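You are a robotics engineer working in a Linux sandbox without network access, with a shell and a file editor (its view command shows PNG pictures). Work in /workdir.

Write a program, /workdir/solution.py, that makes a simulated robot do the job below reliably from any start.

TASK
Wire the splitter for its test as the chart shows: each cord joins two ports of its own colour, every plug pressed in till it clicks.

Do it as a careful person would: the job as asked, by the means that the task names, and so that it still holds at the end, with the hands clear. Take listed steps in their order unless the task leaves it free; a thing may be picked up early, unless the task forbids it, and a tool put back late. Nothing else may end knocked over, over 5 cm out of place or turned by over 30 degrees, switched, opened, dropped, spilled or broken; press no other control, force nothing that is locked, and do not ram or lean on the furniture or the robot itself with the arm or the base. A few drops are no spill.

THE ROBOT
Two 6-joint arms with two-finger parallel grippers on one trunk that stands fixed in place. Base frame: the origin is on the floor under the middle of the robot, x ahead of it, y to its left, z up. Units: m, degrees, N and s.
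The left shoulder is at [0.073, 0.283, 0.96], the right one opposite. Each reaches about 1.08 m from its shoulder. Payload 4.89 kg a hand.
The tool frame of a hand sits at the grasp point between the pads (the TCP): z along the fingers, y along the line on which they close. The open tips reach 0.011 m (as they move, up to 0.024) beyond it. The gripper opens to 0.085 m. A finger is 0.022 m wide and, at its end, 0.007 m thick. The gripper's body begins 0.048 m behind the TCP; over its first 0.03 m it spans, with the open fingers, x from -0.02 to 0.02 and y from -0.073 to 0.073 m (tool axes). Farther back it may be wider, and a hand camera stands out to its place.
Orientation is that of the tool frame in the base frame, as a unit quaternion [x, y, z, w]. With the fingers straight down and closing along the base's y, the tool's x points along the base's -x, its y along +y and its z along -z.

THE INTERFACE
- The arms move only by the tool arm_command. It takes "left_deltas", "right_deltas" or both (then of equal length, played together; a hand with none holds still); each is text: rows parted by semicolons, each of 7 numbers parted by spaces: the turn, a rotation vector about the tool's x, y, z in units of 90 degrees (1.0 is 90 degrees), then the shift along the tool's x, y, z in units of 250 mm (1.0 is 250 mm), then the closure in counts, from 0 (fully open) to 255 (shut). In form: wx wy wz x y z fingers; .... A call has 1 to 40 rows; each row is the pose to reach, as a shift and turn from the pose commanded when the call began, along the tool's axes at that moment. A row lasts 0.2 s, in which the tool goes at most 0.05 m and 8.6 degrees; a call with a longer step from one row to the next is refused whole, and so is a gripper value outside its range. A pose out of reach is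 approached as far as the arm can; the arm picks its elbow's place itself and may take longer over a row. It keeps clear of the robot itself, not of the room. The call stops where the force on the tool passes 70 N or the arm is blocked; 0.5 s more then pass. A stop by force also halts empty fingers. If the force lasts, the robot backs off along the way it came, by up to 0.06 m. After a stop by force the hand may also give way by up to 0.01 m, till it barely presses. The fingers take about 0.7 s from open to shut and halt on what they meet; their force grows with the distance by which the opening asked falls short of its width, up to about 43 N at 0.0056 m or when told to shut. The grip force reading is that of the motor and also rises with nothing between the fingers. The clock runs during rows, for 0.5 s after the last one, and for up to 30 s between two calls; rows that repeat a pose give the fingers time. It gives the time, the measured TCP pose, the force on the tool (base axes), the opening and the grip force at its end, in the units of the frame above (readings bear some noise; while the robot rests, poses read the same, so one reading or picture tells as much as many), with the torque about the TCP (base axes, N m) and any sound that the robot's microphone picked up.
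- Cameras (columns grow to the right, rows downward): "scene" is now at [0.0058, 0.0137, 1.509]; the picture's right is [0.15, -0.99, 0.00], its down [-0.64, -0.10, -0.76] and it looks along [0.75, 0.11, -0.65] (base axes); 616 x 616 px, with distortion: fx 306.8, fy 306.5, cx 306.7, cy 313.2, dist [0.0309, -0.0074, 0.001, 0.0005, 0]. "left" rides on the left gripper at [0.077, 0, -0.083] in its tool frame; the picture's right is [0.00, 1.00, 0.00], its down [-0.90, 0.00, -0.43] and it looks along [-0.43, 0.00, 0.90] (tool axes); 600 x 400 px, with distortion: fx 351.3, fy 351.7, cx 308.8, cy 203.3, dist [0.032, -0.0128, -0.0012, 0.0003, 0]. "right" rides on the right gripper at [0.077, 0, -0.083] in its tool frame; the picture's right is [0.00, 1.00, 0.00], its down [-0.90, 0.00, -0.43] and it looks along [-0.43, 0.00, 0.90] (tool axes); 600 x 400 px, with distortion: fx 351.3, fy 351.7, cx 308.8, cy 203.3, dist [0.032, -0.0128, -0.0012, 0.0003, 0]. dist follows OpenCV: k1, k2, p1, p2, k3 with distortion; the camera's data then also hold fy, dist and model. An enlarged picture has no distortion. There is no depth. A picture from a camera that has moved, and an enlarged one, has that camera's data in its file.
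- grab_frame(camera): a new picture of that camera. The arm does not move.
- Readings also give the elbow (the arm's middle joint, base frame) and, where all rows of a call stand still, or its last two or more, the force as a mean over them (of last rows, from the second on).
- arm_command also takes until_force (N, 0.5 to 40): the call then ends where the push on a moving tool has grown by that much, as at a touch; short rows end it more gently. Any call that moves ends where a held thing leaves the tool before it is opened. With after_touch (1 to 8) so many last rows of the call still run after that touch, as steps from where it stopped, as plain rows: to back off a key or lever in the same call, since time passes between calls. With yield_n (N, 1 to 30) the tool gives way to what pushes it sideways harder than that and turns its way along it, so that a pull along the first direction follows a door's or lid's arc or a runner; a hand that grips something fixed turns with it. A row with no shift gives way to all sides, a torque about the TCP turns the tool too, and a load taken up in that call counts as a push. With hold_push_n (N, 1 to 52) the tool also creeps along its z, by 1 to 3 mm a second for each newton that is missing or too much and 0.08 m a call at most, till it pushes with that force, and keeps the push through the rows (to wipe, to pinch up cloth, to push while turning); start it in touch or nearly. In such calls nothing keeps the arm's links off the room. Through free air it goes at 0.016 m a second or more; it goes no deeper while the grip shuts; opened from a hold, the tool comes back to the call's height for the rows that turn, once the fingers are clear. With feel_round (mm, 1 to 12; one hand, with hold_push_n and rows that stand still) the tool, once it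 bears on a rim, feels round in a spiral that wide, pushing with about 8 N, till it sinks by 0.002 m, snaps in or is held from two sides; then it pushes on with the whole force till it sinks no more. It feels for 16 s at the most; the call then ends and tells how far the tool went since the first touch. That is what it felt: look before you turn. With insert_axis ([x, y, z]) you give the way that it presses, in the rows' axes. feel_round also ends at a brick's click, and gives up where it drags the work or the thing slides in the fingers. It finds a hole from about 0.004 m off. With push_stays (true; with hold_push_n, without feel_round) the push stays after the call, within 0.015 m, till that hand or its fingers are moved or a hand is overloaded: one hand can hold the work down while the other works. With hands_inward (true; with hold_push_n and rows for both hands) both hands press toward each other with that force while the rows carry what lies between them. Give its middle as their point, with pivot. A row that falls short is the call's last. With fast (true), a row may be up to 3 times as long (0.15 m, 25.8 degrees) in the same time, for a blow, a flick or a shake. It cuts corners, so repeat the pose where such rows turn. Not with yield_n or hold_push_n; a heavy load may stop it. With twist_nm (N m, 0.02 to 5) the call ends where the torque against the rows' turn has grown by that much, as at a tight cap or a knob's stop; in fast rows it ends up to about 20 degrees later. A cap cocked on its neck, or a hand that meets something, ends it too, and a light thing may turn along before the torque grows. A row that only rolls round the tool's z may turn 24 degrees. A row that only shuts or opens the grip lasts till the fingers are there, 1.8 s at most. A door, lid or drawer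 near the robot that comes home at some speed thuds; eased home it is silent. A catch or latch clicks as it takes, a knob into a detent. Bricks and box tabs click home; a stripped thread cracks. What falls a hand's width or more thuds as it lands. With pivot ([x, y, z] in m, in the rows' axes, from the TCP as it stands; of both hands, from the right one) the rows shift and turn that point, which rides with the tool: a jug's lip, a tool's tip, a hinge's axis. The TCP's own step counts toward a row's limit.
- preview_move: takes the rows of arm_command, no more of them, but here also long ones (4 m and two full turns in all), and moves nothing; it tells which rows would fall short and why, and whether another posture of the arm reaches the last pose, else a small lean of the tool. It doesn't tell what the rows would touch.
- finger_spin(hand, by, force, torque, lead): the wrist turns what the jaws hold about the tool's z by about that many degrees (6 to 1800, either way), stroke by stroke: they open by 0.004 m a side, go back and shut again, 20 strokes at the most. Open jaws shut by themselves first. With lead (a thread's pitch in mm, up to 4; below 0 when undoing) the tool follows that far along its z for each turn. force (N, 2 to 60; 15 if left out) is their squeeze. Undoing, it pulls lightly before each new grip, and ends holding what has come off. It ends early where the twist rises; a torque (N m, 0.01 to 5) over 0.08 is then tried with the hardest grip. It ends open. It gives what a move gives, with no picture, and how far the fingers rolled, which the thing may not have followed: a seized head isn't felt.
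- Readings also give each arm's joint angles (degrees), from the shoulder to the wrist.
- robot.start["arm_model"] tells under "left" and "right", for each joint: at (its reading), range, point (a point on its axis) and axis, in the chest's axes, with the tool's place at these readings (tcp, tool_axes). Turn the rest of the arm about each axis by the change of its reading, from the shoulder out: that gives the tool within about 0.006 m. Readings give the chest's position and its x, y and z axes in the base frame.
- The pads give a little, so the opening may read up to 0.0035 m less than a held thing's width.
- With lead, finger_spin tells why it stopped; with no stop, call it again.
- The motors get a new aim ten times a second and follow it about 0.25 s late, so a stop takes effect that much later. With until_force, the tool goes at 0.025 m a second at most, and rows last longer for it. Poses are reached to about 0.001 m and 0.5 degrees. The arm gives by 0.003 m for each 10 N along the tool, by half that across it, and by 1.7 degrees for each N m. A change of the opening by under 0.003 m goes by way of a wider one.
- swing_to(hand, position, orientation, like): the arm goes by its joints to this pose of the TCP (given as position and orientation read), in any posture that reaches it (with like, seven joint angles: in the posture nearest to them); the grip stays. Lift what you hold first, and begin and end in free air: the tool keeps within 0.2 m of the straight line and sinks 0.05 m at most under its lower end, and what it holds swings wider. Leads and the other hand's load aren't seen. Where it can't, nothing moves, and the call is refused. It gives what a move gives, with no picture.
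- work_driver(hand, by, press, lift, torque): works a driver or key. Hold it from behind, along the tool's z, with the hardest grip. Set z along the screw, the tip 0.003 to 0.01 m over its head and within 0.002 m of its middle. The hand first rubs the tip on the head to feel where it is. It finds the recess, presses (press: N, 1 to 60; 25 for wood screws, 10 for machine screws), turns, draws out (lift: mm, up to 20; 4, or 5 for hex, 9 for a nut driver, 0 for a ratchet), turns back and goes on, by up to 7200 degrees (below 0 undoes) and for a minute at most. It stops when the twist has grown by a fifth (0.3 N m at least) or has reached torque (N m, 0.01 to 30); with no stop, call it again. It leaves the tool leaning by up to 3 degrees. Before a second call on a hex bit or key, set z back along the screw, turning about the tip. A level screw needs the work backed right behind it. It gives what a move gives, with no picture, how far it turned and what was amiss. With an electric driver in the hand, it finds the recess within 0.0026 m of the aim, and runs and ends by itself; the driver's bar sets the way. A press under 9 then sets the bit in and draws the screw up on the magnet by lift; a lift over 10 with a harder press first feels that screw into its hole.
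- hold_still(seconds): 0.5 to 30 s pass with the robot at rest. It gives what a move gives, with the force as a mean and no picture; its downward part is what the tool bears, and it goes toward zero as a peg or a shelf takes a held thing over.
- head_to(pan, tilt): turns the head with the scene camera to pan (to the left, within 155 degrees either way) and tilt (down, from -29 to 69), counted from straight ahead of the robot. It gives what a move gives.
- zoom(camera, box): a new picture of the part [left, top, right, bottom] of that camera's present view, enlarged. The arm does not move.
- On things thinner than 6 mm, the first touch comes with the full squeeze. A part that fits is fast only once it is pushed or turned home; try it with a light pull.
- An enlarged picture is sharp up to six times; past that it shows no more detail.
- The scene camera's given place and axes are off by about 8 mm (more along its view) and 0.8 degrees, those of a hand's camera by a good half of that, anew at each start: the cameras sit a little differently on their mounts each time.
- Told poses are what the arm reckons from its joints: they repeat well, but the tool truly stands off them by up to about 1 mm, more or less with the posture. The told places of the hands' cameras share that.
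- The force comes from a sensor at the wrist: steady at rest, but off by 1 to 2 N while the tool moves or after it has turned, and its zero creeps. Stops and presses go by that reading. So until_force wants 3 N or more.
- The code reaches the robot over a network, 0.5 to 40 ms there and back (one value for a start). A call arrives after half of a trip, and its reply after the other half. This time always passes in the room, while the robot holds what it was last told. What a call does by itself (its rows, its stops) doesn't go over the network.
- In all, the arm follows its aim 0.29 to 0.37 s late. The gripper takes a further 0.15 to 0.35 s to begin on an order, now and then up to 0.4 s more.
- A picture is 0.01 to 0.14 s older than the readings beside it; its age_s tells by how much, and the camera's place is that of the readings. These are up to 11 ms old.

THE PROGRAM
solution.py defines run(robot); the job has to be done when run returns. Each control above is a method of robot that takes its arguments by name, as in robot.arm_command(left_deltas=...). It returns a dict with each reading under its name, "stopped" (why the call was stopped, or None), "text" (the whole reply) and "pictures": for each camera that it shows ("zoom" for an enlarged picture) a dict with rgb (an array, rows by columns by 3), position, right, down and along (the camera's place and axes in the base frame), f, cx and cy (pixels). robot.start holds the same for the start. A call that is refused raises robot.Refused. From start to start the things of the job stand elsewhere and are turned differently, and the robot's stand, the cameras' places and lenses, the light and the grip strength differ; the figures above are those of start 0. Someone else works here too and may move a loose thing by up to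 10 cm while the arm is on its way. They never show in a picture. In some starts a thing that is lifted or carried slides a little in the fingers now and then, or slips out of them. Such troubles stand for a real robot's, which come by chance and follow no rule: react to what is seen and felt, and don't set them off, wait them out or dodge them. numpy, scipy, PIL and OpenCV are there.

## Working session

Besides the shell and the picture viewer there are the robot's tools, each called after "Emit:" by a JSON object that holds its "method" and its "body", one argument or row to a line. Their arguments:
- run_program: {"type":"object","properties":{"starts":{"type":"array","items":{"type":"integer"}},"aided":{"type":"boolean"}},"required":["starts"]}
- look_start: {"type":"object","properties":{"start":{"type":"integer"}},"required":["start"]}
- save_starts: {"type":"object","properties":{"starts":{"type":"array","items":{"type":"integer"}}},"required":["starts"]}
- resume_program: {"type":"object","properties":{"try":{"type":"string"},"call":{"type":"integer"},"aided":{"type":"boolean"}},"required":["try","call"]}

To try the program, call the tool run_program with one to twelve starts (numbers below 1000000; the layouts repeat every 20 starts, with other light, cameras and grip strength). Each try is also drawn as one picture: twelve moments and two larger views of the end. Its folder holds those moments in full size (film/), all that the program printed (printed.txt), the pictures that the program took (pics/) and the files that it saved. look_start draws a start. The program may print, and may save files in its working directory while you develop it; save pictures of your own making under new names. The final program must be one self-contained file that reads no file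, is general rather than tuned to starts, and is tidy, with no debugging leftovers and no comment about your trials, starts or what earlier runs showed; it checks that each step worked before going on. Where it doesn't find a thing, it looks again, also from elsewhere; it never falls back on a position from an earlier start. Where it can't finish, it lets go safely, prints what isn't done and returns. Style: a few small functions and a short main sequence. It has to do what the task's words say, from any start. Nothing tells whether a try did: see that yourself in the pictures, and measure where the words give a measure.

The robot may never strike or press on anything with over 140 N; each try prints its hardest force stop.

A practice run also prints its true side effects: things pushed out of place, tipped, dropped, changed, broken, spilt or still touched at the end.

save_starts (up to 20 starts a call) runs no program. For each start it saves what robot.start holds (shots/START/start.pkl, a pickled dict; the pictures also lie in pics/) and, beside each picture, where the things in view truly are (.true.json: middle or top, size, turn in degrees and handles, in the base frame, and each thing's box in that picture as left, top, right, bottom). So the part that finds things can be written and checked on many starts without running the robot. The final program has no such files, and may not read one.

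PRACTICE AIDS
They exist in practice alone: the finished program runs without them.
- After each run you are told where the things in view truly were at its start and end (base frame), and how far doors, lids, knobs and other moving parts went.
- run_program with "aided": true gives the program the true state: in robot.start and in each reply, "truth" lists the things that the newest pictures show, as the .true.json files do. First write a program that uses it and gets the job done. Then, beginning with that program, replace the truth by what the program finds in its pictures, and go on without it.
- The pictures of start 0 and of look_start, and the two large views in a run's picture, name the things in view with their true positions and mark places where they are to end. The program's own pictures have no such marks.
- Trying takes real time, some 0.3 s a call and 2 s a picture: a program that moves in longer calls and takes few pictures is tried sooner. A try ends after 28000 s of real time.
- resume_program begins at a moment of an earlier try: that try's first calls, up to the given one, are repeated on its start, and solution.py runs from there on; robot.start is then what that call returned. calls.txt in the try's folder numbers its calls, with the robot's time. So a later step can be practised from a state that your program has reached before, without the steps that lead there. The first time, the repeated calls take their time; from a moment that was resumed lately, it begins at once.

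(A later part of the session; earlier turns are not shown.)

```bash
cd /workdir && sed -n 441,875p dev/job.py
```

```text
    """Takes a lying plug by the end that suits its roll and lifts it; gives the grasp."""
    colour, failed = PORTS[name].colour, []
    cell.awkward.append(middle_of(plug))
    plug, lifts = approach(cell, grasp, colour, plug)

    def at_hand(g):
        return g.hand == grasp.hand and g.pose[:3, 0] @ grasp.pose[:3, 0] > 0

    def cost(g):
        return g.cost + 4 * (not at_hand(g)) + sum(3 - abs(g.lean - f.lean) / 8 for f in failed if f.end == g.end)

    for _ in range(4):
        best = min(plug_grasps(cell, name, plug, lifts), key=cost, default=None)
        if best is None:
            raise Trouble(f"the {colour} plug can't be grasped where it lies")
        if not at_hand(best):
            cell.move(grasp.hand, shifted(grasp.pose, 0.15 * UP))
            grasp = best
            plug, lifts = approach(cell, grasp, colour, plug)
            continue
        width = grip(cell, best, plug)
        if best.hand in cell.held:
            cell.awkward.clear()
            cell.trail = apply(plug, 0.12 * UP)
            cell.move(best.hand, shifted(best.pose, 0.03 * UP), shifted(best.pose, 0.12 * UP), step=0.025)
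            return best
        if width < 0.0068:
            break
        failed.append(best)
        if width < WIDE + 0.0006:
            plug = frame(plug[:3, 3], plug[:3, 2], best.pose[:3, 2 if best.end == NOSE else 1])
    raise Trouble(f"the fingers didn't shut squarely on the {colour} plug")


def tail_of(cell, name):
    """Where the cord of the plug for this port leads."""
    return seat_of(cell, OTHER_END[name])[:3, 3] if OTHER_END[name] in cell.seated else cell.trail


def free_spots(cell, anchor, tether, urge):
    """Places on the table for a plug, best first: clear of cords and boxes, and nearly a tether's length from an anchor.

    urge: how much it matters that both hands reach the place.
    """
    points = grid(level(0, 0, TABLE_Z + 0.003), (0.6, 0.86), (-0.4, 0.4), 0.002)
    view = cell.head_view(points)
    taken = view.sample(view.tint() + 0.1 * (np.abs(view.rgb.mean(2) - 1.1) > 0.65), points)
    crowd = sum(box_mean(taken, (size, size), 0.002) for size in (0.04, 0.07, 0.11))[::5, ::5]
    points = points[::5, ::5]
    x, y, distance = points[..., 0], np.abs(points[..., 1]), norm((points - anchor)[..., :2], axis=-1)
    unfit = np.maximum([0.66 - x, y - 0.32, 0.08 - box_distance(cell.boxes, points), distance - tether], 0).sum(0)
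    cost = 3 * crowd + 20 * unfit + urge * np.maximum(y + 1.15 * x - 0.97, 0) + 2 * np.maximum(0.85 * tether - distance, 0)
    return points.reshape(-1, 3)[cost.ravel().argsort()]


def lay_down(cell, hand, name, dangle=0.0):
    """Lays the held plug, or the one that dangles so far beyond the fingers, on a clear spot and lets go."""
    held, start, tail = cell.held[hand], cell.pose(hand), tail_of(cell, name)
    tether = 0.33 - dangle / 2 if OTHER_END[name] in cell.seated else 0.2
    for spot in free_spots(cell, tail, tether, 10)[:200:10]:
        toward, options = unit((tail - spot + 1e-6) * [1, 1, 0]), []
        for yaw in range(0, 360, 15):
            pose = pointing_down(0, 0, TABLE_Z + 0.002 + max(TIP, held[2, 3] + 0.003), yaw)
            pose = shifted(pose, (spot + dangle * toward - middle_of(pose @ held)) * [1, 1, 0])
            if joint_margin(hand, pose) > 3:
                twist = abs(solve_arm(hand, pose)[0][5] - solve_arm(hand, start)[0][5])
                options.append((twist / 120 - unit((pose @ held)[:3, 2] * [1, 1, 0]) @ toward, pose))
        for _, pose in sorted(options, key=lambda option: option[0])[:4]:
            stops = [shifted(pose, (dangle + rise) * UP - dangle * toward) for rise in (0.07, 0.03)] + [shifted(pose, 0.025 * UP)]
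            if passable(cell, hand, [start, *stops, pose], cell.pose(OTHER[hand]), room=0.002):
                cell.move(hand, *stops, step=0.025)
                cell.feel(hand, pose, force=4, slack=0.02)
                cell.fingers(hand, AJAR)
                cell.move(hand, shifted(cell.pose(hand), 0.03 * UP), shifted(cell.pose(hand), 0.18 * UP), step=0.03)
                return
    raise Trouble("no way to lay the plug down")


def loose_ends(cell, name, plugs):
    """Views, and the loose ends that may go into this port: (length out of sight, points from the nose back)."""
    colour, ends = PORTS[name].colour, []
    if plugs:
        middle = np.mean([apply(plug, 0.05 * UP) for plug in plugs], 0)
        views = survey(cell, middle, middle)
        for plug in plugs:
            body = apply(plug, np.outer(np.arange(0, BOOT - STEP / 2, STEP), UP))
            if presence(views, cell.boxes, colour, body).mean() > 0.6:
                ends.append((0, np.vstack([body, trace_cord(views, cell.boxes, colour, plug, 0.12)])))
        if ends:
            return views, ends
    if OTHER_END[name] not in cell.seated:
        raise Trouble(f"no loose {colour} plug was found")
    views, trace = follow_cord(cell, OTHER_END[name])
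    if presence(views, cell.boxes, colour, apply(seat_of(cell, name), np.outer([0.015, 0.022, 0.03, 0.04], UP))).min() > 0.7:
        cell.seated.add(name)
        raise Trouble("a plug is in the port after all")
    return views, [(CORD_LENGTH + BOOT - STEP * len(trace), trace[::-1])]


def relocate(cell, name, plugs):
    """Takes a plug that lies badly wherever it or its cord can be gripped, and lays it down in the clear."""
    colour, options = PORTS[name].colour, []
    cell.awkward.clear()
    views, ends = loose_ends(cell, name, plugs)
    for unseen, points in ends:
        for k in range(2, len(points) - 2, 3):
            along, dangle = unit(points[k + 2] - points[k - 2]), max(unseen + k * STEP - 0.018, 0)
            if dangle < 0.2 and abs(along[2]) < 0.75:
                point = points[k - 1:k + 2].mean(0) - 0.002 * UP
                cost = 25 * clutter(views, cell.boxes, colour, np.r_[point[:2], max(point[2], TABLE_Z + 0.002)], along) + 15 * dangle
                leans = (0, 12, -12) if dangle < 0.015 or point[2] > floor_of(point) + 0.005 else (0,)
                options += [(cost + grasp.cost + np.random.rand() / 2, grasp, frame(point - 0.018 * along, along, UP), dangle)
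                            for hand in SIDE for grasp in top_grasps(cell, hand, point, along, 0.0005, leans, (0, 20, -20))]
    if not options:
        raise Trouble(f"neither hand can get at the {colour} plug or its cord")
    _, grasp, gripped, dangle = min(options, key=lambda option: option[0])
    hand = grasp.hand
    cell.closure[hand] = AJAR
    cell.move(hand, shifted(grasp.pose, 0.15 * UP), shifted(grasp.pose, 0.06 * UP))
    cell.feel(hand, grasp.pose, force=4, slack=0.005)
    if cell.fingers(hand, SHUT) < 0.0004:
        raise Trouble(f"the fingers missed the {colour} plug and its cord")
    cell.held[hand], cell.trail = inv(cell.pose(hand)) @ gripped, apply(gripped, 0.1 * UP)
    cell.move(hand, shifted(cell.pose(hand), 0.09 * UP), step=0.01)
    if "pop" in cell.heard:
        cell.fingers(hand, AJAR)
        raise Trouble("lifting the cord pulled a plug out")
    lay_down(cell, hand, name, dangle)


def showing(cell, name):
    """The pose of a plug held upright in front of this port's box."""
    pose = cell.boxes[PORTS[name].box].copy()
    pose[:3, 3] = pose[0, 3] - 0.11, np.clip(port_pose(cell.boxes, name)[1, 3], -0.22, 0.22), 0.90
    return pose


def meetings(cell, giver, hold, end, name, spot):
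    """(cost, giver's pose, plug's pose) of the ways in which both hands can hold the plug at this spot.

    The cord has to hang away from the taker's fingers, or they would crush it.
    """
    taker = OTHER[giver]
    now = solve_arm(giver, cell.pose(giver))[0]
    goal = solve_arm(taker, parked(taker) if end == NOSE else port_pose(cell.boxes, name) @ hold)[0]
    hang = unit(3 * (tail_of(cell, name) - spot) * (OTHER_END[name] in cell.seated) - UP)
    for rise, azimuth, roll in itertools.product((-45, -30, -15, 0, 15, 30), range(0, 360, 15), range(0, 360, 15)):
        rear = np.cos(np.radians(rise)) * heading(azimuth) + np.sin(np.radians(rise)) * UP
        plug = frame(spot, rear, turn(rear, roll) @ UP)
        taking, away = plug @ hold, rear @ hang + 0.5 if end == NOSE else min(plug[:3, 0] @ hang, -plug[2, 0] + 0.1)
        if away < 0.42 or taking[2, 2] > 0.1 or taking[1, 2] * SIDE[taker] > 0.3 or joint_margin(taker, taking) < 6:
            continue
        for giving in (plug @ flip @ inv(cell.held[giver]) for flip in (np.eye(4), FLIP)):
            margin = min(joint_margin(giver, giving), joint_margin(taker, taking)) if giving[2, 2] < -0.1 and giving[1, 2] * SIDE[giver] < 0.1 else 0
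            if margin > 6:
                apart = gap(arm_balls(giver, giving), arm_balls(taker, taking))
                travel = np.abs(solve_arm(giver, giving)[0] - now).sum() + np.abs(solve_arm(taker, taking)[0] - goal).sum()
                cord = max(-rear @ hang, 0) - 2 * min(away, 0.75)
                if apart > 0.012:
                    yield travel / 300 + cord - min(margin, 20) / 20 - min(apart, 0.04) * 30, giving, plug


def standoff(taking):
    return shifted(backed(taking, 0.1), 0.03 * UP)


def plan_handover(cell, giver, hold, end, name):
    """The giver's and the plug's pose at which the other hand can best take the plug for this port."""
    taker = OTHER[giver]
    y = np.clip((tail_of(cell, name)[1] + port_pose(cell.boxes, name)[1, 3]) / 2, -0.14, 0.14)
    for spot in ([0.71, y, 0.90], [0.67, y / 2, 0.94], [0.65, 0, 0.98]):
        for _, giving, plug in sorted(meetings(cell, giver, hold, end, name, np.array(spot)), key=lambda plan: plan[0])[:40]:
            taking = plug @ hold
            if (passable(cell, giver, [cell.pose(giver), giving], room=0.03)
                    and passable(cell, taker, [parked(taker), standoff(taking), taking], giving, 0.03)
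                    and passable(cell, giver, [giving, backed(giving, 0.09), parked(giver)], taking, 0.03)
                    and (end == NOSE or passable(cell, taker, [taking, showing(cell, name) @ hold], room=0.03))):
                return giving, plug
    raise Trouble("no way to pass the plug from hand to hand")


def measure_hold(cell, hand, colour, upright=False):
    """Measures with both cameras how the plug sits in this hand; gives its pose. An upright plug's cord hangs beside it."""
    views = [cell.close_up(name, middle_of(cell.plug(hand)), 0.032) for name in SIDE]
    for view in views if upright else ():
        view.drop_cords(colour, middle_of(cell.plug(hand)))
    plug, share = fit_held(views, colour, cell.plug(hand), cell.pose(hand)[:3, 1])
    if share < 0.27:
        raise Trouble(f"the {colour} plug isn't seen in the {hand} hand")
    cell.held[hand] = inv(cell.pose(hand)) @ plug
    return plug


def finger_ends(held):
    """How far behind the held plug's nose the two corners of a fingertip are."""
    return apply(inv(held), [[0.011, 0, TIP], [-0.011, 0, TIP]])[:, 2]


def free_hold(cell, giver, end, name):
    """The taker's pose in the plug's frame, at this end and clear of the giver's fingers."""
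    near, far = sorted(finger_ends(cell.held[giver]))
    if near < 0.011 if end == NOSE else far > 0.0175:
        raise Trouble(f"the {PORTS[name].colour} plug sits too deep in the {giver} hand")
    if end == NOSE:
        return nose_hold(min(near - 0.004, 0.011))
    return rear_hold(lean_for(cell, OTHER[giver], name) or 42, max(far + 0.0055, 0.017))


def hand_over(cell, giver, end, name):
    """Passes the plug to the other hand, which takes it by this end; gives that hand."""
    taker, colour, hold = OTHER[giver], PORTS[name].colour, free_hold(cell, giver, end, name)
    giving, plug = plan_handover(cell, giver, hold, end, name)
    cell.move(giver, giving)
    cell.held[giver] = inv(giving) @ plug
    cell.closure[taker] = OPEN
    cell.move(taker, standoff(plug @ hold), backed(plug @ hold, 0.045))
    plug = measure_hold(cell, giver, colour)
    taking = plug @ free_hold(cell, giver, end, name)
    cell.move(taker, backed(taking, 0.03), step=0.015)
    cell.feel(taker, taking)
    width = cell.fingers(taker, SHUT)
    if not squarely(width, end):
        raise Trouble(f"the {taker} hand shut to {width * 1000:.1f} mm on the {colour} plug")
    cell.held[taker] = inv(cell.pose(taker)) @ plug
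    cell.fingers(giver, OPEN)
    cell.move(giver, backed(cell.pose(giver), 0.03), backed(cell.pose(giver), 0.09), parked(giver))
    return taker


def draw_out(cell, hand, name):
    """Lifts the held cord till it hangs free of all others, and lands its far plug on a clear spot."""
    upright, anchor = showing(cell, name) @ inv(cell.held[hand]), port_pose(cell.boxes, name)[:3, 3]

    def over(point, height):
        return shifted(upright, np.r_[point[:2], height] - (upright @ cell.held[hand])[:3, 3])

    def first_in_reach(points):
        return next((point for point in points if joint_margin(hand, over(point, HANGING)) > 5), points[-1])

    start = first_in_reach(np.linspace(cell.plug(hand)[:3, 3], [0.67, 0.1 * SIDE[hand], 0], 5))
    cell.move(hand, over(start, 0.96), over(start, HANGING), step=0.03)
    spot = first_in_reach(free_spots(cell, anchor, 0.325, 2))
    cell.move(hand, over(spot, HANGING), step=0.02)
    cell.move(hand, over(spot, HANGING - 0.12), step=0.015)
    cell.trail = spot


def inspect(cell, hand, name):
    """Shows the held plug to the other hand's camera, in front of its box; tells whether the box was seen."""
    free, plug = OTHER[hand], showing(cell, name)
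    cell.move(hand, plug @ inv(cell.held[hand]))
    go_to_one(cell, free, [looking(apply(plug, 0.01 * UP), distance, yaw * SIDE[hand], pitch) for distance in (0.22, 0.28)
                           for pitch in (78, 68) for yaw in (75, 60, 45)])
    measure_hold(cell, hand, PORTS[name].colour, upright=True)
    if finger_ends(cell.held[hand]).min() < SEAT_DEPTH + 0.002 or not -0.97 < cell.held[hand][2, 2] < -0.6:
        raise Trouble(f"the {PORTS[name].colour} plug has slipped in the {hand} hand")
    cell.move(free, parked(free))
    return track_box(cell, cell.view(hand), PORTS[name].box)


def over_port(cell, hand, name, height, aside=0.0, short=0.0):
    return port_pose(cell.boxes, name) @ level(-short, aside, height) @ inv(cell.held[hand])


def aim(cell, hand, name):
    """Measures the mouth under the held plug; tells whether it was seen clear."""
    port = port_pose(cell.boxes, name)
    mouth = find_mouth(cell.close_up(hand, apply(port, 0.01 * UP), 0.035), port)
    if mouth is not None:
        cell.boxes[PORTS[name].box] = shifted(cell.boxes[PORTS[name].box], mouth - port[:3, 3])
    return mouth is not None


def push_home(cell, hand):
    """Presses the held plug down into the mouth under it; tells whether it clicked."""
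    cell.heard.discard("snap")
    cell.play({hand: [cell.pose(hand)] * 3}, hold_push_n=20, feel_round=4, insert_axis=list(-cell.pose(hand)[2, :3]))
    return "snap" in cell.heard


def press_and_leave(cell, hand):
    """Grips a plug that stands in its port anew, so that it is straight, presses it to the bottom and lets go."""
    if squarely(cell.fingers(hand, SHUT), REAR):
        cell.play({hand: [shifted(cell.pose(hand), -depth * UP) for depth in np.arange(1, 15) / 1000]}, until_force=15)
    cell.fingers(hand, AJAR)
    cell.move(hand, backed(cell.pose(hand), 0.03), backed(cell.pose(hand), 0.11), step=0.02)


def press_in(cell, hand, name):
    """Brings the held plug over its port and presses it in till it clicks.

    It comes down along the camera's line of sight, so as not to catch a cord under its nose.
    Where a cord may lie over the mouth, it comes in low from the side and brushes it away.
    """
    for trial in range(3):
        box_seen = inspect(cell, hand, name)
        cell.move(hand, over_port(cell, hand, name, 0.09), over_port(cell, hand, name, 0.06), step=0.03)
        cell.feel(hand, over_port(cell, hand, name, 0.04))
        clear = aim(cell, hand, name)
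        if not clear and not box_seen:
            break
        aside = 0 if clear and trial == 0 else 0.014 * (-1) ** trial * SIDE[hand]
        places = (0.027, aside, 0.026), (0.003, aside, 0.003), (0.003, 0, 0)
        cell.feel(hand, *(over_port(cell, hand, name, *place) for place in places), force=4)
        if push_home(cell, hand):
            cell.seated.add(name)
            cell.fingers(hand, SLACK)
            press_and_leave(cell, hand)
            return
        cell.move(hand, shifted(cell.pose(hand), 0.03 * UP), shifted(cell.pose(hand), 0.09 * UP), step=0.02)
    raise BoxLost(f"the {PORTS[name].colour} plug didn't get into {name}")


def height_in_port(cell, hand, name):
    """How far a plug is seen to stand above its seat in this port, or None if the port shows no plug."""
    colour, fits, tints = PORTS[name].colour, [(0.4, 0.0)], []
    for side in (-SIDE[hand], SIDE[hand]):
        port = port_pose(cell.boxes, name)
        if not go_to_one(cell, hand, [looking(apply(port, 0.015 * UP), 0.25, yaw_of(port[:, 0]) + side * yaw, 55) for yaw in (25, 18)]):
            continue
        if tints:
            track_box(cell, cell.view(hand), PORTS[name].box)
        seat = seat_of(cell, name)
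        view = cell.close_up(hand, apply(seat, 0.024 * UP), 0.03)
        tints.append(view.sample(view.tint(colour), apply(seat, np.outer(np.linspace(0.015, 0.04, 12), UP))).mean())
        for rise in (0, 0.004, 0.008):
            plug, share = best_fit([view], colour, [shifted(seat, rise * UP)], [0.0007, 0.0007, 0.0015, 1, 1, 1])
            height = plug[2, 3] - seat[2, 3]
            fits.append((share + 0.08 * (height < 0.002), height))
        if max(fits)[0] > 0.5 and max(fits)[1] < 0.002:
            break
    return max(fits)[1] if max(tints, default=1) > 0.5 else None


def check_seat(cell, name, hand=None):
    """Looks at a plug in its port: presses it home if it stands high, and notes it if it has come out."""
    if hand is None:
        hand = min(SIDE, key=lambda h: (lean_for(cell, h, name) or 99, -SIDE[h] * port_pose(cell.boxes, name)[1, 3]))
        cell.move(OTHER[hand], parked(OTHER[hand]))
    height = height_in_port(cell, hand, name)
    if height is None:
        cell.seated.discard(name)
    elif height > 0.002:
        taking = shifted(seat_of(cell, name), height * UP) @ rear_hold(lean_for(cell, hand, name) or 42, 0.019)
        cell.closure[hand] = AJAR
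        cell.move(hand, backed(taking, 0.11), backed(taking, 0.06))
        cell.feel(hand, taking)
        press_and_leave(cell, hand)


def connect(cell, name):
    """Seats a plug in this port, or else makes one easier to take."""
    plugs = plugs_for(cell, name)
    choice = choose_grasp(cell, name, plugs)
    if choice is None:
        relocate(cell, name, plugs)
        return
    grasp = pick_up(cell, name, *choice)
    hand = grasp.hand if grasp.end == NOSE else hand_over(cell, grasp.hand, NOSE, name)
    hand = hand_over(cell, hand, REAR, name)
    if OTHER_END[name] not in cell.seated:
        draw_out(cell, hand, name)
    press_in(cell, hand, name)
    check_seat(cell, name, hand)


def withdraw(cell, hand):
    """Opens a hand and takes it back and up, out of the work."""
    if cell.closure[hand] == SHUT:
        cell.fingers(hand, AJAR)
    if norm(cell.pose(hand) - parked(hand)) < 0.03:
        return
    back = backed(cell.pose(hand), 0.06 if cell.pose(hand)[2, 3] < 1.02 else 0.001)
    stops = [back, shifted(back, max(0.96 - back[2, 3], 0) * UP)]
    cell.move(hand, *(pose for pose in stops if joint_margin(hand, pose) > 0), parked(hand), step=0.03)


def put_back(cell, hand, name):
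    """Lays down the plug that a hand may still hold."""
    if hand in cell.held and cell.fingers(hand, SHUT) > 0.0004:
        cell.move(hand, shifted(cell.pose(hand), max(0.93 - cell.pose(hand)[2, 3], 0.001) * UP), step=0.02)
        lay_down(cell, hand, name)


def let_go(cell, name):
    """Lays down whatever is held and parks both hands."""
    first, second = sorted(SIDE, key=lambda h: (h in cell.held, -cell.pose(h)[0, 3]))
    for hand in (first, second, first):
        for step in (lambda: put_back(cell, hand, name), lambda: put_back(cell, hand, name), lambda: withdraw(cell, hand)):
            try:
                step()
            except Trouble as trouble:
                print(f"{name}: {trouble}")


def attempt(cell, step, name):
    """Runs a step for a port; after a trouble, puts things down and finds the boxes anew."""
    try:
        step(cell, name)
    except Trouble as trouble:
        print(f"{name}: {trouble}")
        let_go(cell, name)
        if isinstance(trouble, BoxLost):
            find_boxes(cell)


def check_seats(cell):
    cell.heard.discard("pop")
    for name in sorted(cell.seated, key=lambda n: port_pose(cell.boxes, n)[1, 3]):
        attempt(cell, check_seat, name)


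def wire(cell):
    """Goes through the chart once and seats what is missing."""
    for name in itertools.chain(*CHART):
        for _ in range(7):
            if name not in cell.seated:
                attempt(cell, connect, name)
            if "pop" in cell.heard:
                check_seats(cell)
    check_seats(cell)


def run(robot):
    cell = Cell(robot)
    try:
        calibrate(cell)
        for _ in range(3):
            if len(cell.seated) < len(PORTS):
                wire(cell)
    except Trouble as trouble:
        print(trouble)
    let_go(cell, CHART[0][0])
    missing = [name for name in PORTS if name not in cell.seated]
    print(f"Not done: no plug is seated in {', '.join(missing)}." if missing else "Done: all twelve plugs are seated.")
```

```bash
cd /workdir && cat dev/dbg.py | head -170 && cat dev/mo.py
```

```text
# ---- development only ----
import pickle, time, sys, traceback, builtins, copy
np.set_printoptions(precision=4, suppress=True, linewidth=250)
class D: n=0; cell=None; t0=time.time(); calls=0; f=None; tag=''
def log(*a):
    if D.f is None: D.f=open('log.txt','w')
    D.f.write(f"[{D.calls} {D.cell.state['t'] if D.cell else 0:.0f}s] "+' '.join(str(x) for x in a)+'\n'); D.f.flush()
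def mm(v): return '('+','.join(f'{x*1e3:.1f}' for x in v)+')'
def pz(T): return mm(T[:3,3])+' z'+str(T[:3,2].round(2))
class Spy:
    def __init__(s,r): s.r=r; s.start=r.start; s.Refused=r.Refused
    def __getattr__(s,k):
        f=getattr(s.r,k)
        def g(**kw):
            D.calls+=1; r=f(**kw)
            if k=='arm_command':
                if r['stopped'] or r.get('heard'): log('   cmd',[x for x in kw if 'deltas' in x],(r['stopped'] or '')[:130],'HEARD' if r.get('heard') else '',r.get('heard') or '',[l[-45:] for l in r['text'].split('\n') if 'first touch' in l] or '')
            return r
        return g
_ci=Cell.__init__
def ci(self,robot): _ci(self,robot); D.cell=self
Cell.__init__=ci
_view=Cell.view
def view_(self,hand,picture=None):
    v=_view(self,hand,picture); return v
def store(hand,p,kind):
    name=f'{D.n:03d}_{D.tag}_{sys._getframe(3).f_code.co_name if kind=="z" else "f"}_{hand[0]}'.replace(' ',''); D.n+=1
    cv2.imwrite(name+'.jpg',p['rgb'][...,::-1],[cv2.IMWRITE_JPEG_QUALITY,97,cv2.IMWRITE_JPEG_SAMPLING_FACTOR,cv2.IMWRITE_JPEG_SAMPLING_FACTOR_444])
    c=D.cell; pickle.dump(({k:v for k,v in p.items() if k!='rgb'},{k:v for k,v in c.state.items() if k!='pictures'},dict(hand=hand,mounts=c.mounts,grey=c.grey,boxes=c.boxes,seated=set(c.seated))),open(name+'.pkl','wb'))
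    p['name']=name; return name
_pic=Cell.picture
def pic(self,hand):
    p=_pic(self,hand); store(hand,p,'f'); return p
Cell.picture=pic
def view_(self,hand,picture=None):
    picture=picture or self.picture(hand)
    if 'name' not in picture: store(hand,picture,'z')
    v=_view(self,hand,picture); v.name=picture['name']; v.raw=picture['rgb']; return v
Cell.view=view_
def overlay(view,plug,text=''):
    im=getattr(view,'im',None)
    if im is None: im=view.im=np.clip(view.raw[...,::-1]*1.3,0,255).astype(np.uint8).copy()
    for part in PLUG_PARTS:
        cv2.polylines(im,[cv2.convexHull((view.pixels(apply(plug,part))*16).astype(np.int32))],True,(255,255,255),1,cv2.LINE_AA,4)
    cv2.putText(im,text,tuple(int(v) for v in np.clip(view.pixels(plug[:3,3]),20,380)),0,.5,(255,0,255),1)
    cv2.imwrite('o'+view.name+'.jpg',im)
def wrap(name,show):
    f=globals()[name]
    def g(*a,**k):
        r=f(*a,**k)
        try: show(r,*a,**k)
        except Exception: log('dbg error',traceback.format_exc())
        return r
    globals()[name]=g
def s_fit(r,views,colour,guesses,*a):
    who=sys._getframe(2).f_code.co_name
    if who=='study_plug' and len(guesses)<3: return
    d=inv(guesses[0])@r[0]
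    log('  fit',views[-1].name,f'{r[1]:.2f}',mm(d[:3,3]),Rotation.from_matrix(d[:3,:3]).as_rotvec(degrees=True).round(0),pz(r[0]),f'roll{np.degrees(np.arcsin(r[0][2,0])):.0f}' if who=='study_plug' else '')
    for v in views:
        if who!='height_in_port': v.im=None
        overlay(v,r[0],f'{r[1]:.2f}')
wrap('best_fit',s_fit)
def s_spot(r,view,colour,*a):
    if '_f_' in view.name:
        for s,p in r: overlay(view,p,f'{s:.2f}')
wrap('spot_plugs',s_spot)
wrap('find_plugs',lambda r,c,*a:log(' plugs',D.n-1,[mm(middle_of(p))+f'{yaw_of(p[:3,2]):.0f}' for p in r]))
wrap('plugs_for',lambda r,*a:log(' ours',[mm(middle_of(p)) for p in r]))
wrap('adjust',lambda r,*a:log(' adjust',len(r[2]),{b:mm(T[:3,3])+f'{np.degrees(np.arctan2(T[1,0],T[0,0])):.1f}' for b,T in r[1].items()}))
wrap('choose_grasp',lambda r,*a:log(' grasp',*((r[1].hand,r[1].lean,f'{r[1].cost:.2f}',pz(r[1].pose)) if r else [None])))
wrap('pick_up',lambda r,c,*a:log(' *rear' if r.end else ' picked',r.hand[0],*([] if r.end else [r.lean,c.state[r.hand+'_opening'],pz(c.held[r.hand])])))
wrap('plan_handover',lambda r,*a:log(' plan giver',pz(r[0]),'plug',pz(r[1]),'x',r[1][:3,0].round(2)))
wrap('measure_hold',lambda r,c,h,*a,**k:log(' hold',h,c.state[h+'_opening'],'tool in plug',pz(inv(c.held[h])),mm(finger_ends(c.held[h]))))
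wrap('height_in_port',lambda r,c,h,n:log(' height',r if r is None else round(r*1e3,1),n))
wrap('lay_down',lambda r,c,h,*a:log(' laid',mm(c.pose(h)[:2,3]),a))
wrap('approach',lambda r,*a:log(' *high' if HIGH in r[1].values() else '  lifts',*([] if HIGH in r[1].values() else [r[1]])))
wrap('draw_out',lambda r,c,*a:log(' landed',mm(c.trail[:2])))
wrap('survey',lambda r,*a:log(' survey',r[0].name[:3],r[-1].name[:3]))
wrap('trace_cord',lambda r,v,b,col,p,n:log(f' *tr{len(r)*5}' if n>.3 and len(r)<84 else f'  trace {len(r)*5}',mm(r[-1]) if n<.3 or len(r)>=84 else ''))
_hv=Cell.head_view
def hv(self,points):
    v=_hv(self,points); im=np.clip(v.rgb[...,::-1]*100,0,255).astype(np.uint8); D.head=(v,im.copy(),f'{D.n:03d}_head'); D.n+=1; return v
Cell.head_view=hv
def s_spots(r,*a):
    v,im,name=D.head; cv2.circle(im,tuple(int(x) for x in v.pixels(r[0])),12,(255,0,255),1); cv2.imwrite(name+'.jpg',im)
wrap('free_spots',s_spots)
EXTRA=False
_cs=check_seat
def check_seat(cell,name,hand=None):
    _cs(cell,name,hand)
    if EXTRA and hand and OTHER_END[name] not in cell.seated and name in cell.seated and name in ('CH 1','CH 2','CH 4'):
        cell.move(hand,parked(hand)); follow_cord(cell,name)
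def s_box(r,view,box,*a):
    if a:
        d=inv(D.cell.boxes[box])@r[1]; mv=norm(d[:2,3])>.004 or abs(yaw_of(d[:3,0]))>2.5
        log(' *box' if mv or r[0]<.55 else '  box',box,f'{r[0]:.2f}',mm(d[:2,3]),f'{yaw_of(d[:3,0]):.1f}')
wrap('spot_box',s_box)
def s_mouth(r,view,port,*a):
    if '_f_' not in view.name: log('  mouth' if r is not None else ' *nomouth',*([view.name,mm(r-port[:3,3])] if r is not None else []))
wrap('find_mouth',s_mouth)
_fing=Cell.fingers
def fing(self,hand,closure):
    w=_fing(self,hand,closure)
    if closure==SHUT:
        who=sys._getframe(1).f_code.co_name
        log(f' *w{w*1e3:.1f}' if who=='relocate' or who=='grip' and not squarely(w,sys._getframe(1).f_locals['grasp'].end) else f'  shut {w*1e3:.1f}')
    return w
Cell.fingers=fing
_play=Cell.play
def play(self,routes,**o):
    if o.get('until_force')!=15: return _play(self,routes,**o)
    h=list(routes)[0]; a=self.pose(h); r=_play(self,routes,**o); d=self.pose(h)[:3,3]-a[:3,3]
    log(f' *p{-d[2]*1e3:.1f}' if d[2]<-.0025 or not r else '  press',*([] if d[2]<-.0025 else [mm(d),self.state[h+'_force']])); return r
Cell.play=play
_rel=relocate
def relocate(cell,*a): log(' *reloc'); return _rel(cell,*a)
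CAP=3300
_connect=connect
def connect(cell,name,*a,**k):
    if time.time()-D.t0>CAP: raise RuntimeError('time cap')
    D.tag=name; log('=====',name,f'real {time.time()-D.t0:.0f}')
    pickle.dump({k:v for k,v in cell.__dict__.items() if k not in('robot','state','lenses','head')},open(f'state_{D.calls}.pkl','wb'))
    return _connect(cell,name,*a,**k)
def print(*a):
    log('!!',*a)
    if 'one:' in str(a[0]): builtins.print(*a)
_run=run
def run(robot):
    import os
    if RESUME:
        st=pickle.load(open(RESUME,'rb')); D.calls=int(RESUME.split('_')[-1][:-4])
        first=pickle.load(open(RESUME.rsplit('/',1)[0]+'/first.pkl','rb'))
        spy=Spy(robot); now=spy.start; spy.start=first
        def ci2(self,robot): ci(self,robot); self.__dict__.update(st); self.state=now
        Cell.__init__=ci2; globals()['calibrate']=lambda cell:None
    else:
        spy=Spy(robot); first=robot.start
    pickle.dump(first,open('first.pkl','wb'))
    if ONLY:
        CHART[:]=[CHART[k] for k in ONLY]; w=wire
        def wire1(cell):
            w(cell); raise Trouble('only some rows')
        globals()['wire']=wire1
    try: _run(spy)
    except Exception:
        log(traceback.format_exc()); builtins.print(traceback.format_exc()[-400:])
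    D.tag='end'; v=View(first['pictures']['scene'])
    p=robot.zoom(camera='scene',box=[int(x) for x in np.r_[v.pixels([0.8,D.cell.boxes['splitter'][1,3]*0.7,0.78])-[115,77],v.pixels([0.8,D.cell.boxes['splitter'][1,3]*0.7,0.78])+[115,77]]])['pictures']['zoom']
    cv2.imwrite('end.jpg',p['rgb'][...,::-1]); log(f'real {time.time()-D.t0:.0f}')
# montage by run:number list, e.g. mo.py 4 450 012_start2:25,26 012_start1:93
import sys,cv2,numpy as np,glob,os
cols=int(sys.argv[1]); W=int(sys.argv[2]); H=W*2//3; ims=[]
for a in sys.argv[3:]:
    d,ns=a.split(':'); d='/workdir/runs/'+(d if 'start' in d else d.replace('_','_start'))
    for n in ns.split(','):
        if n.isdigit(): fs=glob.glob(f'{d}/o{int(n):03d}_*.jpg') or glob.glob(f'{d}/{int(n):03d}_*.jpg')
        elif n[0]=='r' and n[1:].isdigit(): fs=glob.glob(f'{d}/{int(n[1:]):03d}_*.jpg')
        else: fs=sorted(glob.glob(f'{d}/{n}.jpg'))
        for f in fs:
            im=cv2.resize(cv2.imread(f),(W,H),interpolation=cv2.INTER_AREA if W<600 else cv2.INTER_CUBIC)
            cv2.putText(im,d.split('start')[-1]+':'+os.path.basename(f)[:-4],(3,14),0,.5,(255,255,0),1); ims.append(im)
while len(ims)%cols: ims.append(np.zeros((H,W,3),np.uint8))
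cv2.imwrite('/tmp/m.png',np.vstack([np.hstack(ims[i:i+cols]) for i in range(0,len(ims),cols)]))
```

```bash
cd /workdir && grep -n "CH 2" runs/022_start48/log.txt | head -20; awk 'NR>=1' runs/022_start48/log.txt | wc -l; cat runs/022_start48/printed.txt | head -30
```

```text
112:[224 384s] ===== CH 2 real 605
140:[287 538s] !! CH 2: the orange plug didn't get into CH 2
142:[294 549s]  laid (666.0,-114.6) ('CH 2',)
143:[298 555s] ===== CH 2 real 904
175:[370 727s] !! CH 2: the orange plug didn't get into CH 2
177:[377 737s]  laid (662.7,-156.3) ('CH 2',)
178:[381 745s] ===== CH 2 real 1220
205:[444 909s] !! CH 2: the orange plug didn't get into CH 2
207:[451 920s]  laid (662.2,-195.1) ('CH 2',)
208:[455 926s] ===== CH 2 real 1591
238:[512 1054s]  height -1.5 CH 2
461:[899 1765s]  height -1.2 CH 2
515
Done: all twelve plugs are seated.
```

```bash
cd /workdir && sed -n 100,240p runs/022_start48/log.txt | cut -c1-230
```

```text
[210 358s]   fit 071_OUT1_measure_hold_r 0.49 (0.4,-0.6,1.1) [0. 0. 1.] (794.5,16.8,901.6) z[-0.   -0.01  1.  ] 
[210 358s]  hold right 0.0099 tool in plug (-8.4,0.0,38.7) z[ 0.49 -0.01 -0.87] (12.4,23.3)
[212 362s]   box splitter 0.95 (1.0,0.0) -0.2
[215 366s]   mouth 073_OUT1_aim_r (0.0,-0.3,0.0)
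[217 370s]    cmd ['right_deltas'] stopped in row 3 (right hand): it sank and bears again, or is held from two sides; the commanded pose is now the measured one HEARD snap ['e the first touch: [-0.0007, 0.0003, -0.0076]']
[219 376s]   shut 9.9
[220 376s]    cmd ['right_deltas'] stopped in row 12 (right hand): the force on the tool changed by as much as was asked; the commanded pose now lies on the row's li   
[220 379s]   press (-0.1,0.1,0.0) [0.5, 0.0, 2.2]
[224 384s]   fit 074_OUT1_height_in_port_r 0.65 (-0.2,-0.0,-1.7) [-0. -0.  0.] (924.9,17.4,791.9) z[-0.  0.  1.] 
[224 384s]   fit 074_OUT1_height_in_port_r 0.41 (-0.1,0.2,-0.5) [ 0. -0.  0.] (925.0,17.7,797.1) z[-0. -0.  1.] 
[224 384s]   fit 074_OUT1_height_in_port_r 0.41 (0.1,-0.0,0.4) [1. 0. 0.] (925.3,17.4,802.0) z[ 0.   -0.01  1.  ] 
[224 384s]  height -1.7 OUT 1
[224 384s] ===== CH 2 real 605
[227 388s]  plugs 76 ['(627.2,-95.3,745.0)-72', '(660.2,-81.8,745.0)-72']
[227 388s]  ours ['(627.2,-95.3,745.0)', '(660.2,-81.8,745.0)']
[227 388s]  grasp left 0 4.85 (621.7,-78.2,766.5) z[ 0.  0. -1.]
[230 395s]   fit 077_CH2_study_plug_l 0.96 (-0.0,0.1,-0.0) [-0.  0.  0.] (619.8,-78.1,746.6) z[ 0.34 -0.94 -0.  ] roll1
[232 398s]   fit 078_CH2_study_plug_l 0.94 (0.0,-0.1,0.0) [-0. -0. -0.] (619.3,-78.4,745.6) z[ 0.35 -0.94  0.02] roll-0
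[234 400s]   fit 079_CH2_study_plug_l 0.93 (0.0,-0.1,0.0) [-0. -0.  1.] (619.3,-78.4,745.6) z[ 0.35 -0.93  0.02] roll3
[234 400s]   lifts {0.0: 0.0025, 0.028: 0.0025}
[237 407s]   shut 8.5
[238 409s]  picked l 0 0.0085 (-0.0,0.0,20.4) z[-1.    0.   -0.02]
[238 409s]  plan giver (714.3,-125.8,914.0) z[-0.21 -0.69 -0.69] plug (710.0,-140.0,900.0) z[ 0.84 -0.48  0.26] x [ 0.51  0.52 -0.68]
[242 415s]   fit 081_CH2_measure_hold_r 0.79 (-0.2,-0.7,0.3) [ 1. -0.  1.] (710.4,-140.3,900.0) z[ 0.83 -0.5   0.25] 
[242 415s]  hold left 0.0085 tool in plug (0.4,21.1,-0.3) z[-0.01 -1.   -0.  ] (-11.4,10.6)
[245 420s]   shut 9.9
[251 435s]  landed (700.0,70.0)
[255 441s]   fit 084_CH2_measure_hold_r 0.59 (-1.3,0.1,-1.2) [-0.  2. -0.] (778.4,-160.4,898.2) z[0.03 0.01 1.  ] 
[255 441s]  hold right 0.0099 tool in plug (-7.7,-0.1,41.9) z[ 0.53  0.01 -0.85] (15.7,27.4)
[257 446s]   box meter 0.97 (0.0,0.0) -0.1
[260 450s]   mouth 086_CH2_aim_r (-0.2,0.3,0.0)
[267 479s]   fit 088_CH2_measure_hold_r 0.54 (-2.2,0.3,1.4) [ 1.  1. -1.] (777.0,-159.6,901.8) z[ 0.01 -0.01  1.  ] 
[267 479s]  hold right 0.0099 tool in plug (-6.1,0.0,40.4) z[ 0.55  0.   -0.84] (14.3,26.3)
[269 483s]   box meter 1.00 (0.0,0.0) 0.4
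[272 487s]   mouth 090_CH2_aim_r (-0.1,-0.3,0.0)
[274 491s]    cmd ['right_deltas'] stopped in row 3 (right hand): it sank and bears again, or is held from two sides; the commanded pose is now the measured one   ['e the first touch: [0.0016, -0.0005, -0.0063]']
[279 506s]   fit 092_CH2_measure_hold_r 0.51 (-1.1,-0.5,0.1) [-1.  1. -0.] (777.8,-160.6,900.0) z[0.01 0.02 1.  ] 
[279 506s]  hold right 0.0099 tool in plug (-5.4,-0.3,40.2) z[ 0.56  0.02 -0.83] (14.1,26.3)
[281 511s]   box meter 1.00 (0.0,0.0) -0.1
[284 515s]  *nomouth
[287 538s] !! CH 2: the orange plug didn't get into CH 2
[288 539s]   shut 9.9
[294 549s]  laid (666.0,-114.6) ('CH 2',)
[298 555s] ===== CH 2 real 904
[301 562s]  plugs 99 ['(726.9,5.0,745.0)-84', '(664.3,-113.1,745.0)78']
[301 562s]  ours ['(726.9,5.0,745.0)', '(664.3,-113.1,745.0)']
[301 562s]  grasp left 0 4.85 (725.0,22.9,766.5) z[ 0.  0. -1.]
[304 568s]   fit 100_CH2_study_plug_l 0.83 (-0.0,0.1,-0.1) [0. 0. 7.] (723.0,24.0,746.6) z[ 0.15 -0.99  0.01] roll11
[306 571s]   fit 101_CH2_study_plug_l 0.93 (-0.9,-1.1,0.4) [-1.  2. 79.] (722.4,23.4,745.3) z[ 0.16 -0.99  0.02] roll89
[308 573s]   fit 102_CH2_study_plug_l 0.91 (-0.1,0.0,0.0) [-0.  0.  1.] (722.4,23.4,744.9) z[ 0.16 -0.99  0.02] roll86
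[308 573s]   lifts {0.0: 0.0025, 0.028: 0.0025}
[311 580s]   shut 9.9
[312 582s]  *rear l
[312 582s]  plan giver (740.8,-112.6,907.2) z[-0.21 -0.71 -0.68] plug (710.0,-127.5,900.0) z[ 0.97  0.   -0.26] x [-0.18 -0.71 -0.68]
[316 589s]   fit 104_CH2_measure_hold_r 0.75 (-0.4,-0.6,-1.0) [ 0.  2. -0.] (708.5,-127.3,900.6) z[ 0.96 -0.03 -0.28] 
[316 589s]  hold left 0.0099 tool in plug (-21.7,0.6,28.1) z[1.   0.   0.01] (17.3,39.3)
[319 594s]   shut 8.5
[321 599s]  plan giver (713.4,-141.0,912.9) z[-0.2   0.7  -0.69] plug (710.0,-127.5,900.0) z[0.84 0.48 0.26] x [ 0.51 -0.52 -0.68]
[325 605s]   fit 106_CH2_measure_hold_r 0.77 (0.2,-0.1,1.4) [-0. -0.  0.] (711.9,-126.9,899.8) z[0.84 0.48 0.26] 
[325 605s]  hold right 0.0085 tool in plug (-0.2,-18.8,-1.9) z[0.01 1.   0.  ] (-12.8,9.2)
[328 610s]   shut 9.9
[334 624s]  landed (660.0,40.0)
[338 630s]   fit 109_CH2_measure_hold_r 0.64 (-0.8,0.1,-2.3) [-0.  2. -0.] (776.3,-160.5,897.7) z[0.04 0.01 1.  ] 
[338 630s]  hold left 0.0099 tool in plug (-12.8,0.0,40.2) z[ 0.69  0.01 -0.73] (15.2,30.3)
[340 633s]   box meter 0.96 (1.0,0.0) -0.5
[343 637s]   mouth 111_CH2_aim_l (-0.4,-0.0,0.0)
[345 641s]    cmd ['left_deltas'] stopped in row 3 (left hand): it sank and bears again, or is held from two sides; the commanded pose is now the measured one   ['ce the first touch: [0.0006, -0.0019, -0.002]']
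[350 660s]   fit 113_CH2_measure_hold_r 0.66 (-1.5,0.2,1.8) [0. 3. 0.] (777.2,-159.2,902.2) z[ 0.04 -0.    1.  ] 
[350 660s]  hold left 0.0099 tool in plug (-13.1,-0.0,37.9) z[ 0.72  0.   -0.7 ] (13.3,29.1)
[352 663s]   box meter 0.95 (1.0,0.0) -1.0
[355 667s]  *nomouth
[362 696s]   fit 117_CH2_measure_hold_r 0.68 (-0.0,0.3,0.6) [ 1.  2. -0.] (779.0,-159.1,900.6) z[ 0.03 -0.02  1.  ] 
[362 696s]  hold left 0.0099 tool in plug (-14.0,0.0,36.9) z[ 0.74 -0.   -0.68] (12.6,28.8)
[364 699s]   box meter 0.94 (1.0,0.0) -0.5
[367 703s]  *nomouth
[370 727s] !! CH 2: the orange plug didn't get into CH 2
[371 727s]   shut 9.9
[377 737s]  laid (662.7,-156.3) ('CH 2',)
[381 745s] ===== CH 2 real 1220
[384 753s]  plugs 124 ['(739.5,-8.0,745.0)-150', '(694.7,-152.3,745.0)-72']
[384 753s]  ours ['(739.5,-8.0,745.0)', '(694.7,-152.3,745.0)']
[384 753s]  grasp left 0 4.85 (689.2,-135.2,766.5) z[ 0.  0. -1.]
[387 759s]   fit 125_CH2_study_plug_l 0.88 (-0.1,0.2,0.0) [-0.  0.  4.] (688.3,-136.1,746.4) z[ 0.33 -0.95  0.01] roll5
[389 761s]   fit 126_CH2_study_plug_l 0.94 (0.2,-0.0,-0.0) [ -1.   0. 170.] (688.3,-136.5,745.9) z[ 0.31 -0.95  0.02] roll6
[391 765s]   fit 127_CH2_study_plug_l 0.92 (0.0,-0.0,-0.0) [0. 0. 0.] (688.3,-136.3,746.0) z[ 0.31 -0.95  0.03] roll6
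[391 765s]   lifts {0.0: 0.0025, 0.028: 0.0025}
[394 772s]   shut 8.5
[395 774s]  picked l 0 0.0085 (0.7,0.0,20.9) z[-1.    0.   -0.03]
[395 774s]  plan giver (718.6,-127.8,914.6) z[-0.39 -0.61 -0.69] plug (710.0,-140.0,900.0) z[ 0.68 -0.68  0.26] x [ 0.63  0.37 -0.68]
[399 779s]   fit 129_CH2_measure_hold_r 0.75 (-0.1,-0.4,0.6) [ 1. -0. -1.] (709.7,-140.5,900.4) z[ 0.67 -0.69  0.25] 
[399 779s]  hold left 0.0085 tool in plug (-0.2,21.2,0.4) z[ 0.02 -1.   -0.01] (-10.9,11.1)
[402 784s]   shut 9.9
[408 799s]  landed (660.0,-20.0)
[412 805s]   fit 132_CH2_measure_hold_r 0.54 (-1.3,-1.2,-1.9) [-1.  2.  0.] (777.3,-162.2,899.4) z[0.03 0.02 1.  ] 
[412 805s]  hold right 0.0099 tool in plug (-8.0,-0.0,41.3) z[ 0.53  0.01 -0.85] (15.1,26.8)
[414 809s]   box meter 0.97 (0.0,0.0) -0.5
[417 813s]   mouth 134_CH2_aim_r (-0.7,-0.1,0.0)
[424 842s]   fit 136_CH2_measure_hold_r 0.50 (-1.3,-0.4,0.2) [-1.  1. -0.] (777.3,-160.8,900.2) z[0.01 0.01 1.  ] 
[424 842s]  hold right 0.0099 tool in plug (-7.2,0.0,41.0) z[ 0.54  0.02 -0.84] (14.8,26.7)
[426 846s]   box meter 0.93 (0.0,0.0) -0.5
[429 849s]   mouth 138_CH2_aim_r (0.5,-0.0,0.0)
[436 878s]   fit 140_CH2_measure_hold_r 0.58 (0.1,0.6,1.5) [ 1.  1. -1.] (778.0,-160.5,901.5) z[ 0.01 -0.02  1.  ] 
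[436 878s]  hold right 0.0099 tool in plug (-7.7,-0.1,39.4) z[ 0.55  0.01 -0.84] (13.3,25.4)
[438 882s]   box meter 1.00 (0.0,0.0) -0.5
[441 886s]   mouth 142_CH2_aim_r (-0.2,0.2,0.0)
[444 909s] !! CH 2: the orange plug didn't get into CH 2
[445 910s]   shut 9.9
[451 920s]  laid (662.2,-195.1) ('CH 2',)
[455 926s] ===== CH 2 real 1591
[458 934s]  plugs 147 ['(709.5,-41.0,745.0)-150', '(669.6,-221.2,745.0)-66']
[458 934s]  ours ['(709.5,-41.0,745.0)', '(669.6,-221.2,745.0)']
[458 934s]  grasp left 0 4.85 (662.3,-204.7,766.5) z[ 0.  0. -1.]
[461 942s]   fit 148_CH2_study_plug_l 0.99 (0.2,0.3,0.2) [ 1. -0. -3.] (661.5,-205.9,746.8) z[ 0.41 -0.91  0.01] roll-10
[463 944s]   fit 149_CH2_study_plug_l 0.98 (0.0,-0.1,0.0) [-0. -0. -0.] (661.6,-206.2,746.1) z[ 0.41 -0.91  0.01] roll-10
[465 947s]   fit 150_CH2_study_plug_l 0.97 (0.0,-0.0,0.0) [-0. -0. -0.] (661.6,-206.2,745.9) z[ 0.41 -0.91  0.02] roll-10
[465 947s]   lifts {0.0: 0.0025, 0.028: 0.0025}
[468 954s]   shut 8.5
[469 956s]  picked l 0 0.0085 (0.4,0.0,21.0) z[-1.    0.   -0.02]
[469 956s]  plan giver (718.4,-127.4,914.5) z[-0.38 -0.62 -0.69] plug (710.0,-140.0,900.0) z[ 0.68 -0.68  0.26] x [ 0.63  0.37 -0.68]
[473 963s]   fit 152_CH2_measure_hold_r 0.78 (-0.4,-0.5,0.5) [ 1. -0. -2.] (709.3,-142.1,899.5) z[ 0.68 -0.69  0.25] 
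[473 963s]  hold left 0.0085 tool in plug (-0.1,21.5,0.0) z[ 0.03 -1.   -0.  ] (-11.1,10.9)
[476 968s]   shut 9.9
[482 984s]  landed (660.0,0.0)
[486 990s]   fit 155_CH2_measure_hold_r 0.54 (0.9,-0.7,-0.2) [-0. -1.  1.] (778.4,-162.3,899.9) z[-0.01  0.01  1.  ] 
[486 990s]  hold right 0.0099 tool in plug (-7.9,0.3,39.3) z[ 0.49  0.   -0.87] (13.0,23.8)
[488 994s]   box meter 0.95 (0.1,-1.0) 0.5
[491 998s]   mouth 157_CH2_aim_r (-0.1,0.0,0.0)
[498 1026s]   fit 159_CH2_measure_hold_r 0.59 (-1.3,0.2,0.0) [-0.  1.  0.] (777.8,-159.2,900.1) z[0.02 0.   1.  ] 
[498 1026s]  hold right 0.0099 tool in plug (-7.5,0.1,39.1) z[ 0.51  0.   -0.86] (12.9,24.1)
[500 1031s]   box meter 0.88 (0.0,0.0) -0.0
[503 1035s]   mouth 161_CH2_aim_r (-0.1,0.1,0.0)
[505 1039s]    cmd ['right_deltas'] stopped in row 3 (right hand): it sank and bears again, or is held from two sides; the commanded pose is now the measured one HEARD snap ['e the first touch: [-0.0013, 0.0005, -0.0076]']
[507 1046s]   shut 9.9
[508 1046s]    cmd ['right_deltas'] stopped in row 11 (right hand): the force on the tool changed by as much as was asked; the commanded pose now lies on the row's li   
[508 1049s]   press (0.1,0.1,-0.1) [0.3, 0.0, 1.6]
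[512 1054s]   fit 162_CH2_height_in_port_r 0.52 (-0.3,0.2,-1.5) [0. 0. 0.] (911.0,-159.8,791.8) z[ 0. -0.  1.] 
[512 1054s]   fit 162_CH2_height_in_port_r 0.44 (0.0,0.4,1.2) [0. 0. 0.] (911.3,-159.6,798.5) z[ 0.   -0.01  1.  ] 
[512 1054s]   fit 162_CH2_height_in_port_r 0.45 (-0.2,0.2,-1.2) [ 1.  0. -0.] (911.0,-159.8,800.1) z[ 0.   -0.01  1.  ] 
[512 1054s]  height -1.5 CH 2
[512 1054s] ===== OUT 2 real 1793
[515 1056s]  plugs 164 ['(712.9,-30.7,745.0)-114']
```

```bash
cd /workdir && python3 dev/mo.py 4 450 022_48:86,90,94,111,115,119,134,138,142,157,161,162
```

```text
(no output)
```

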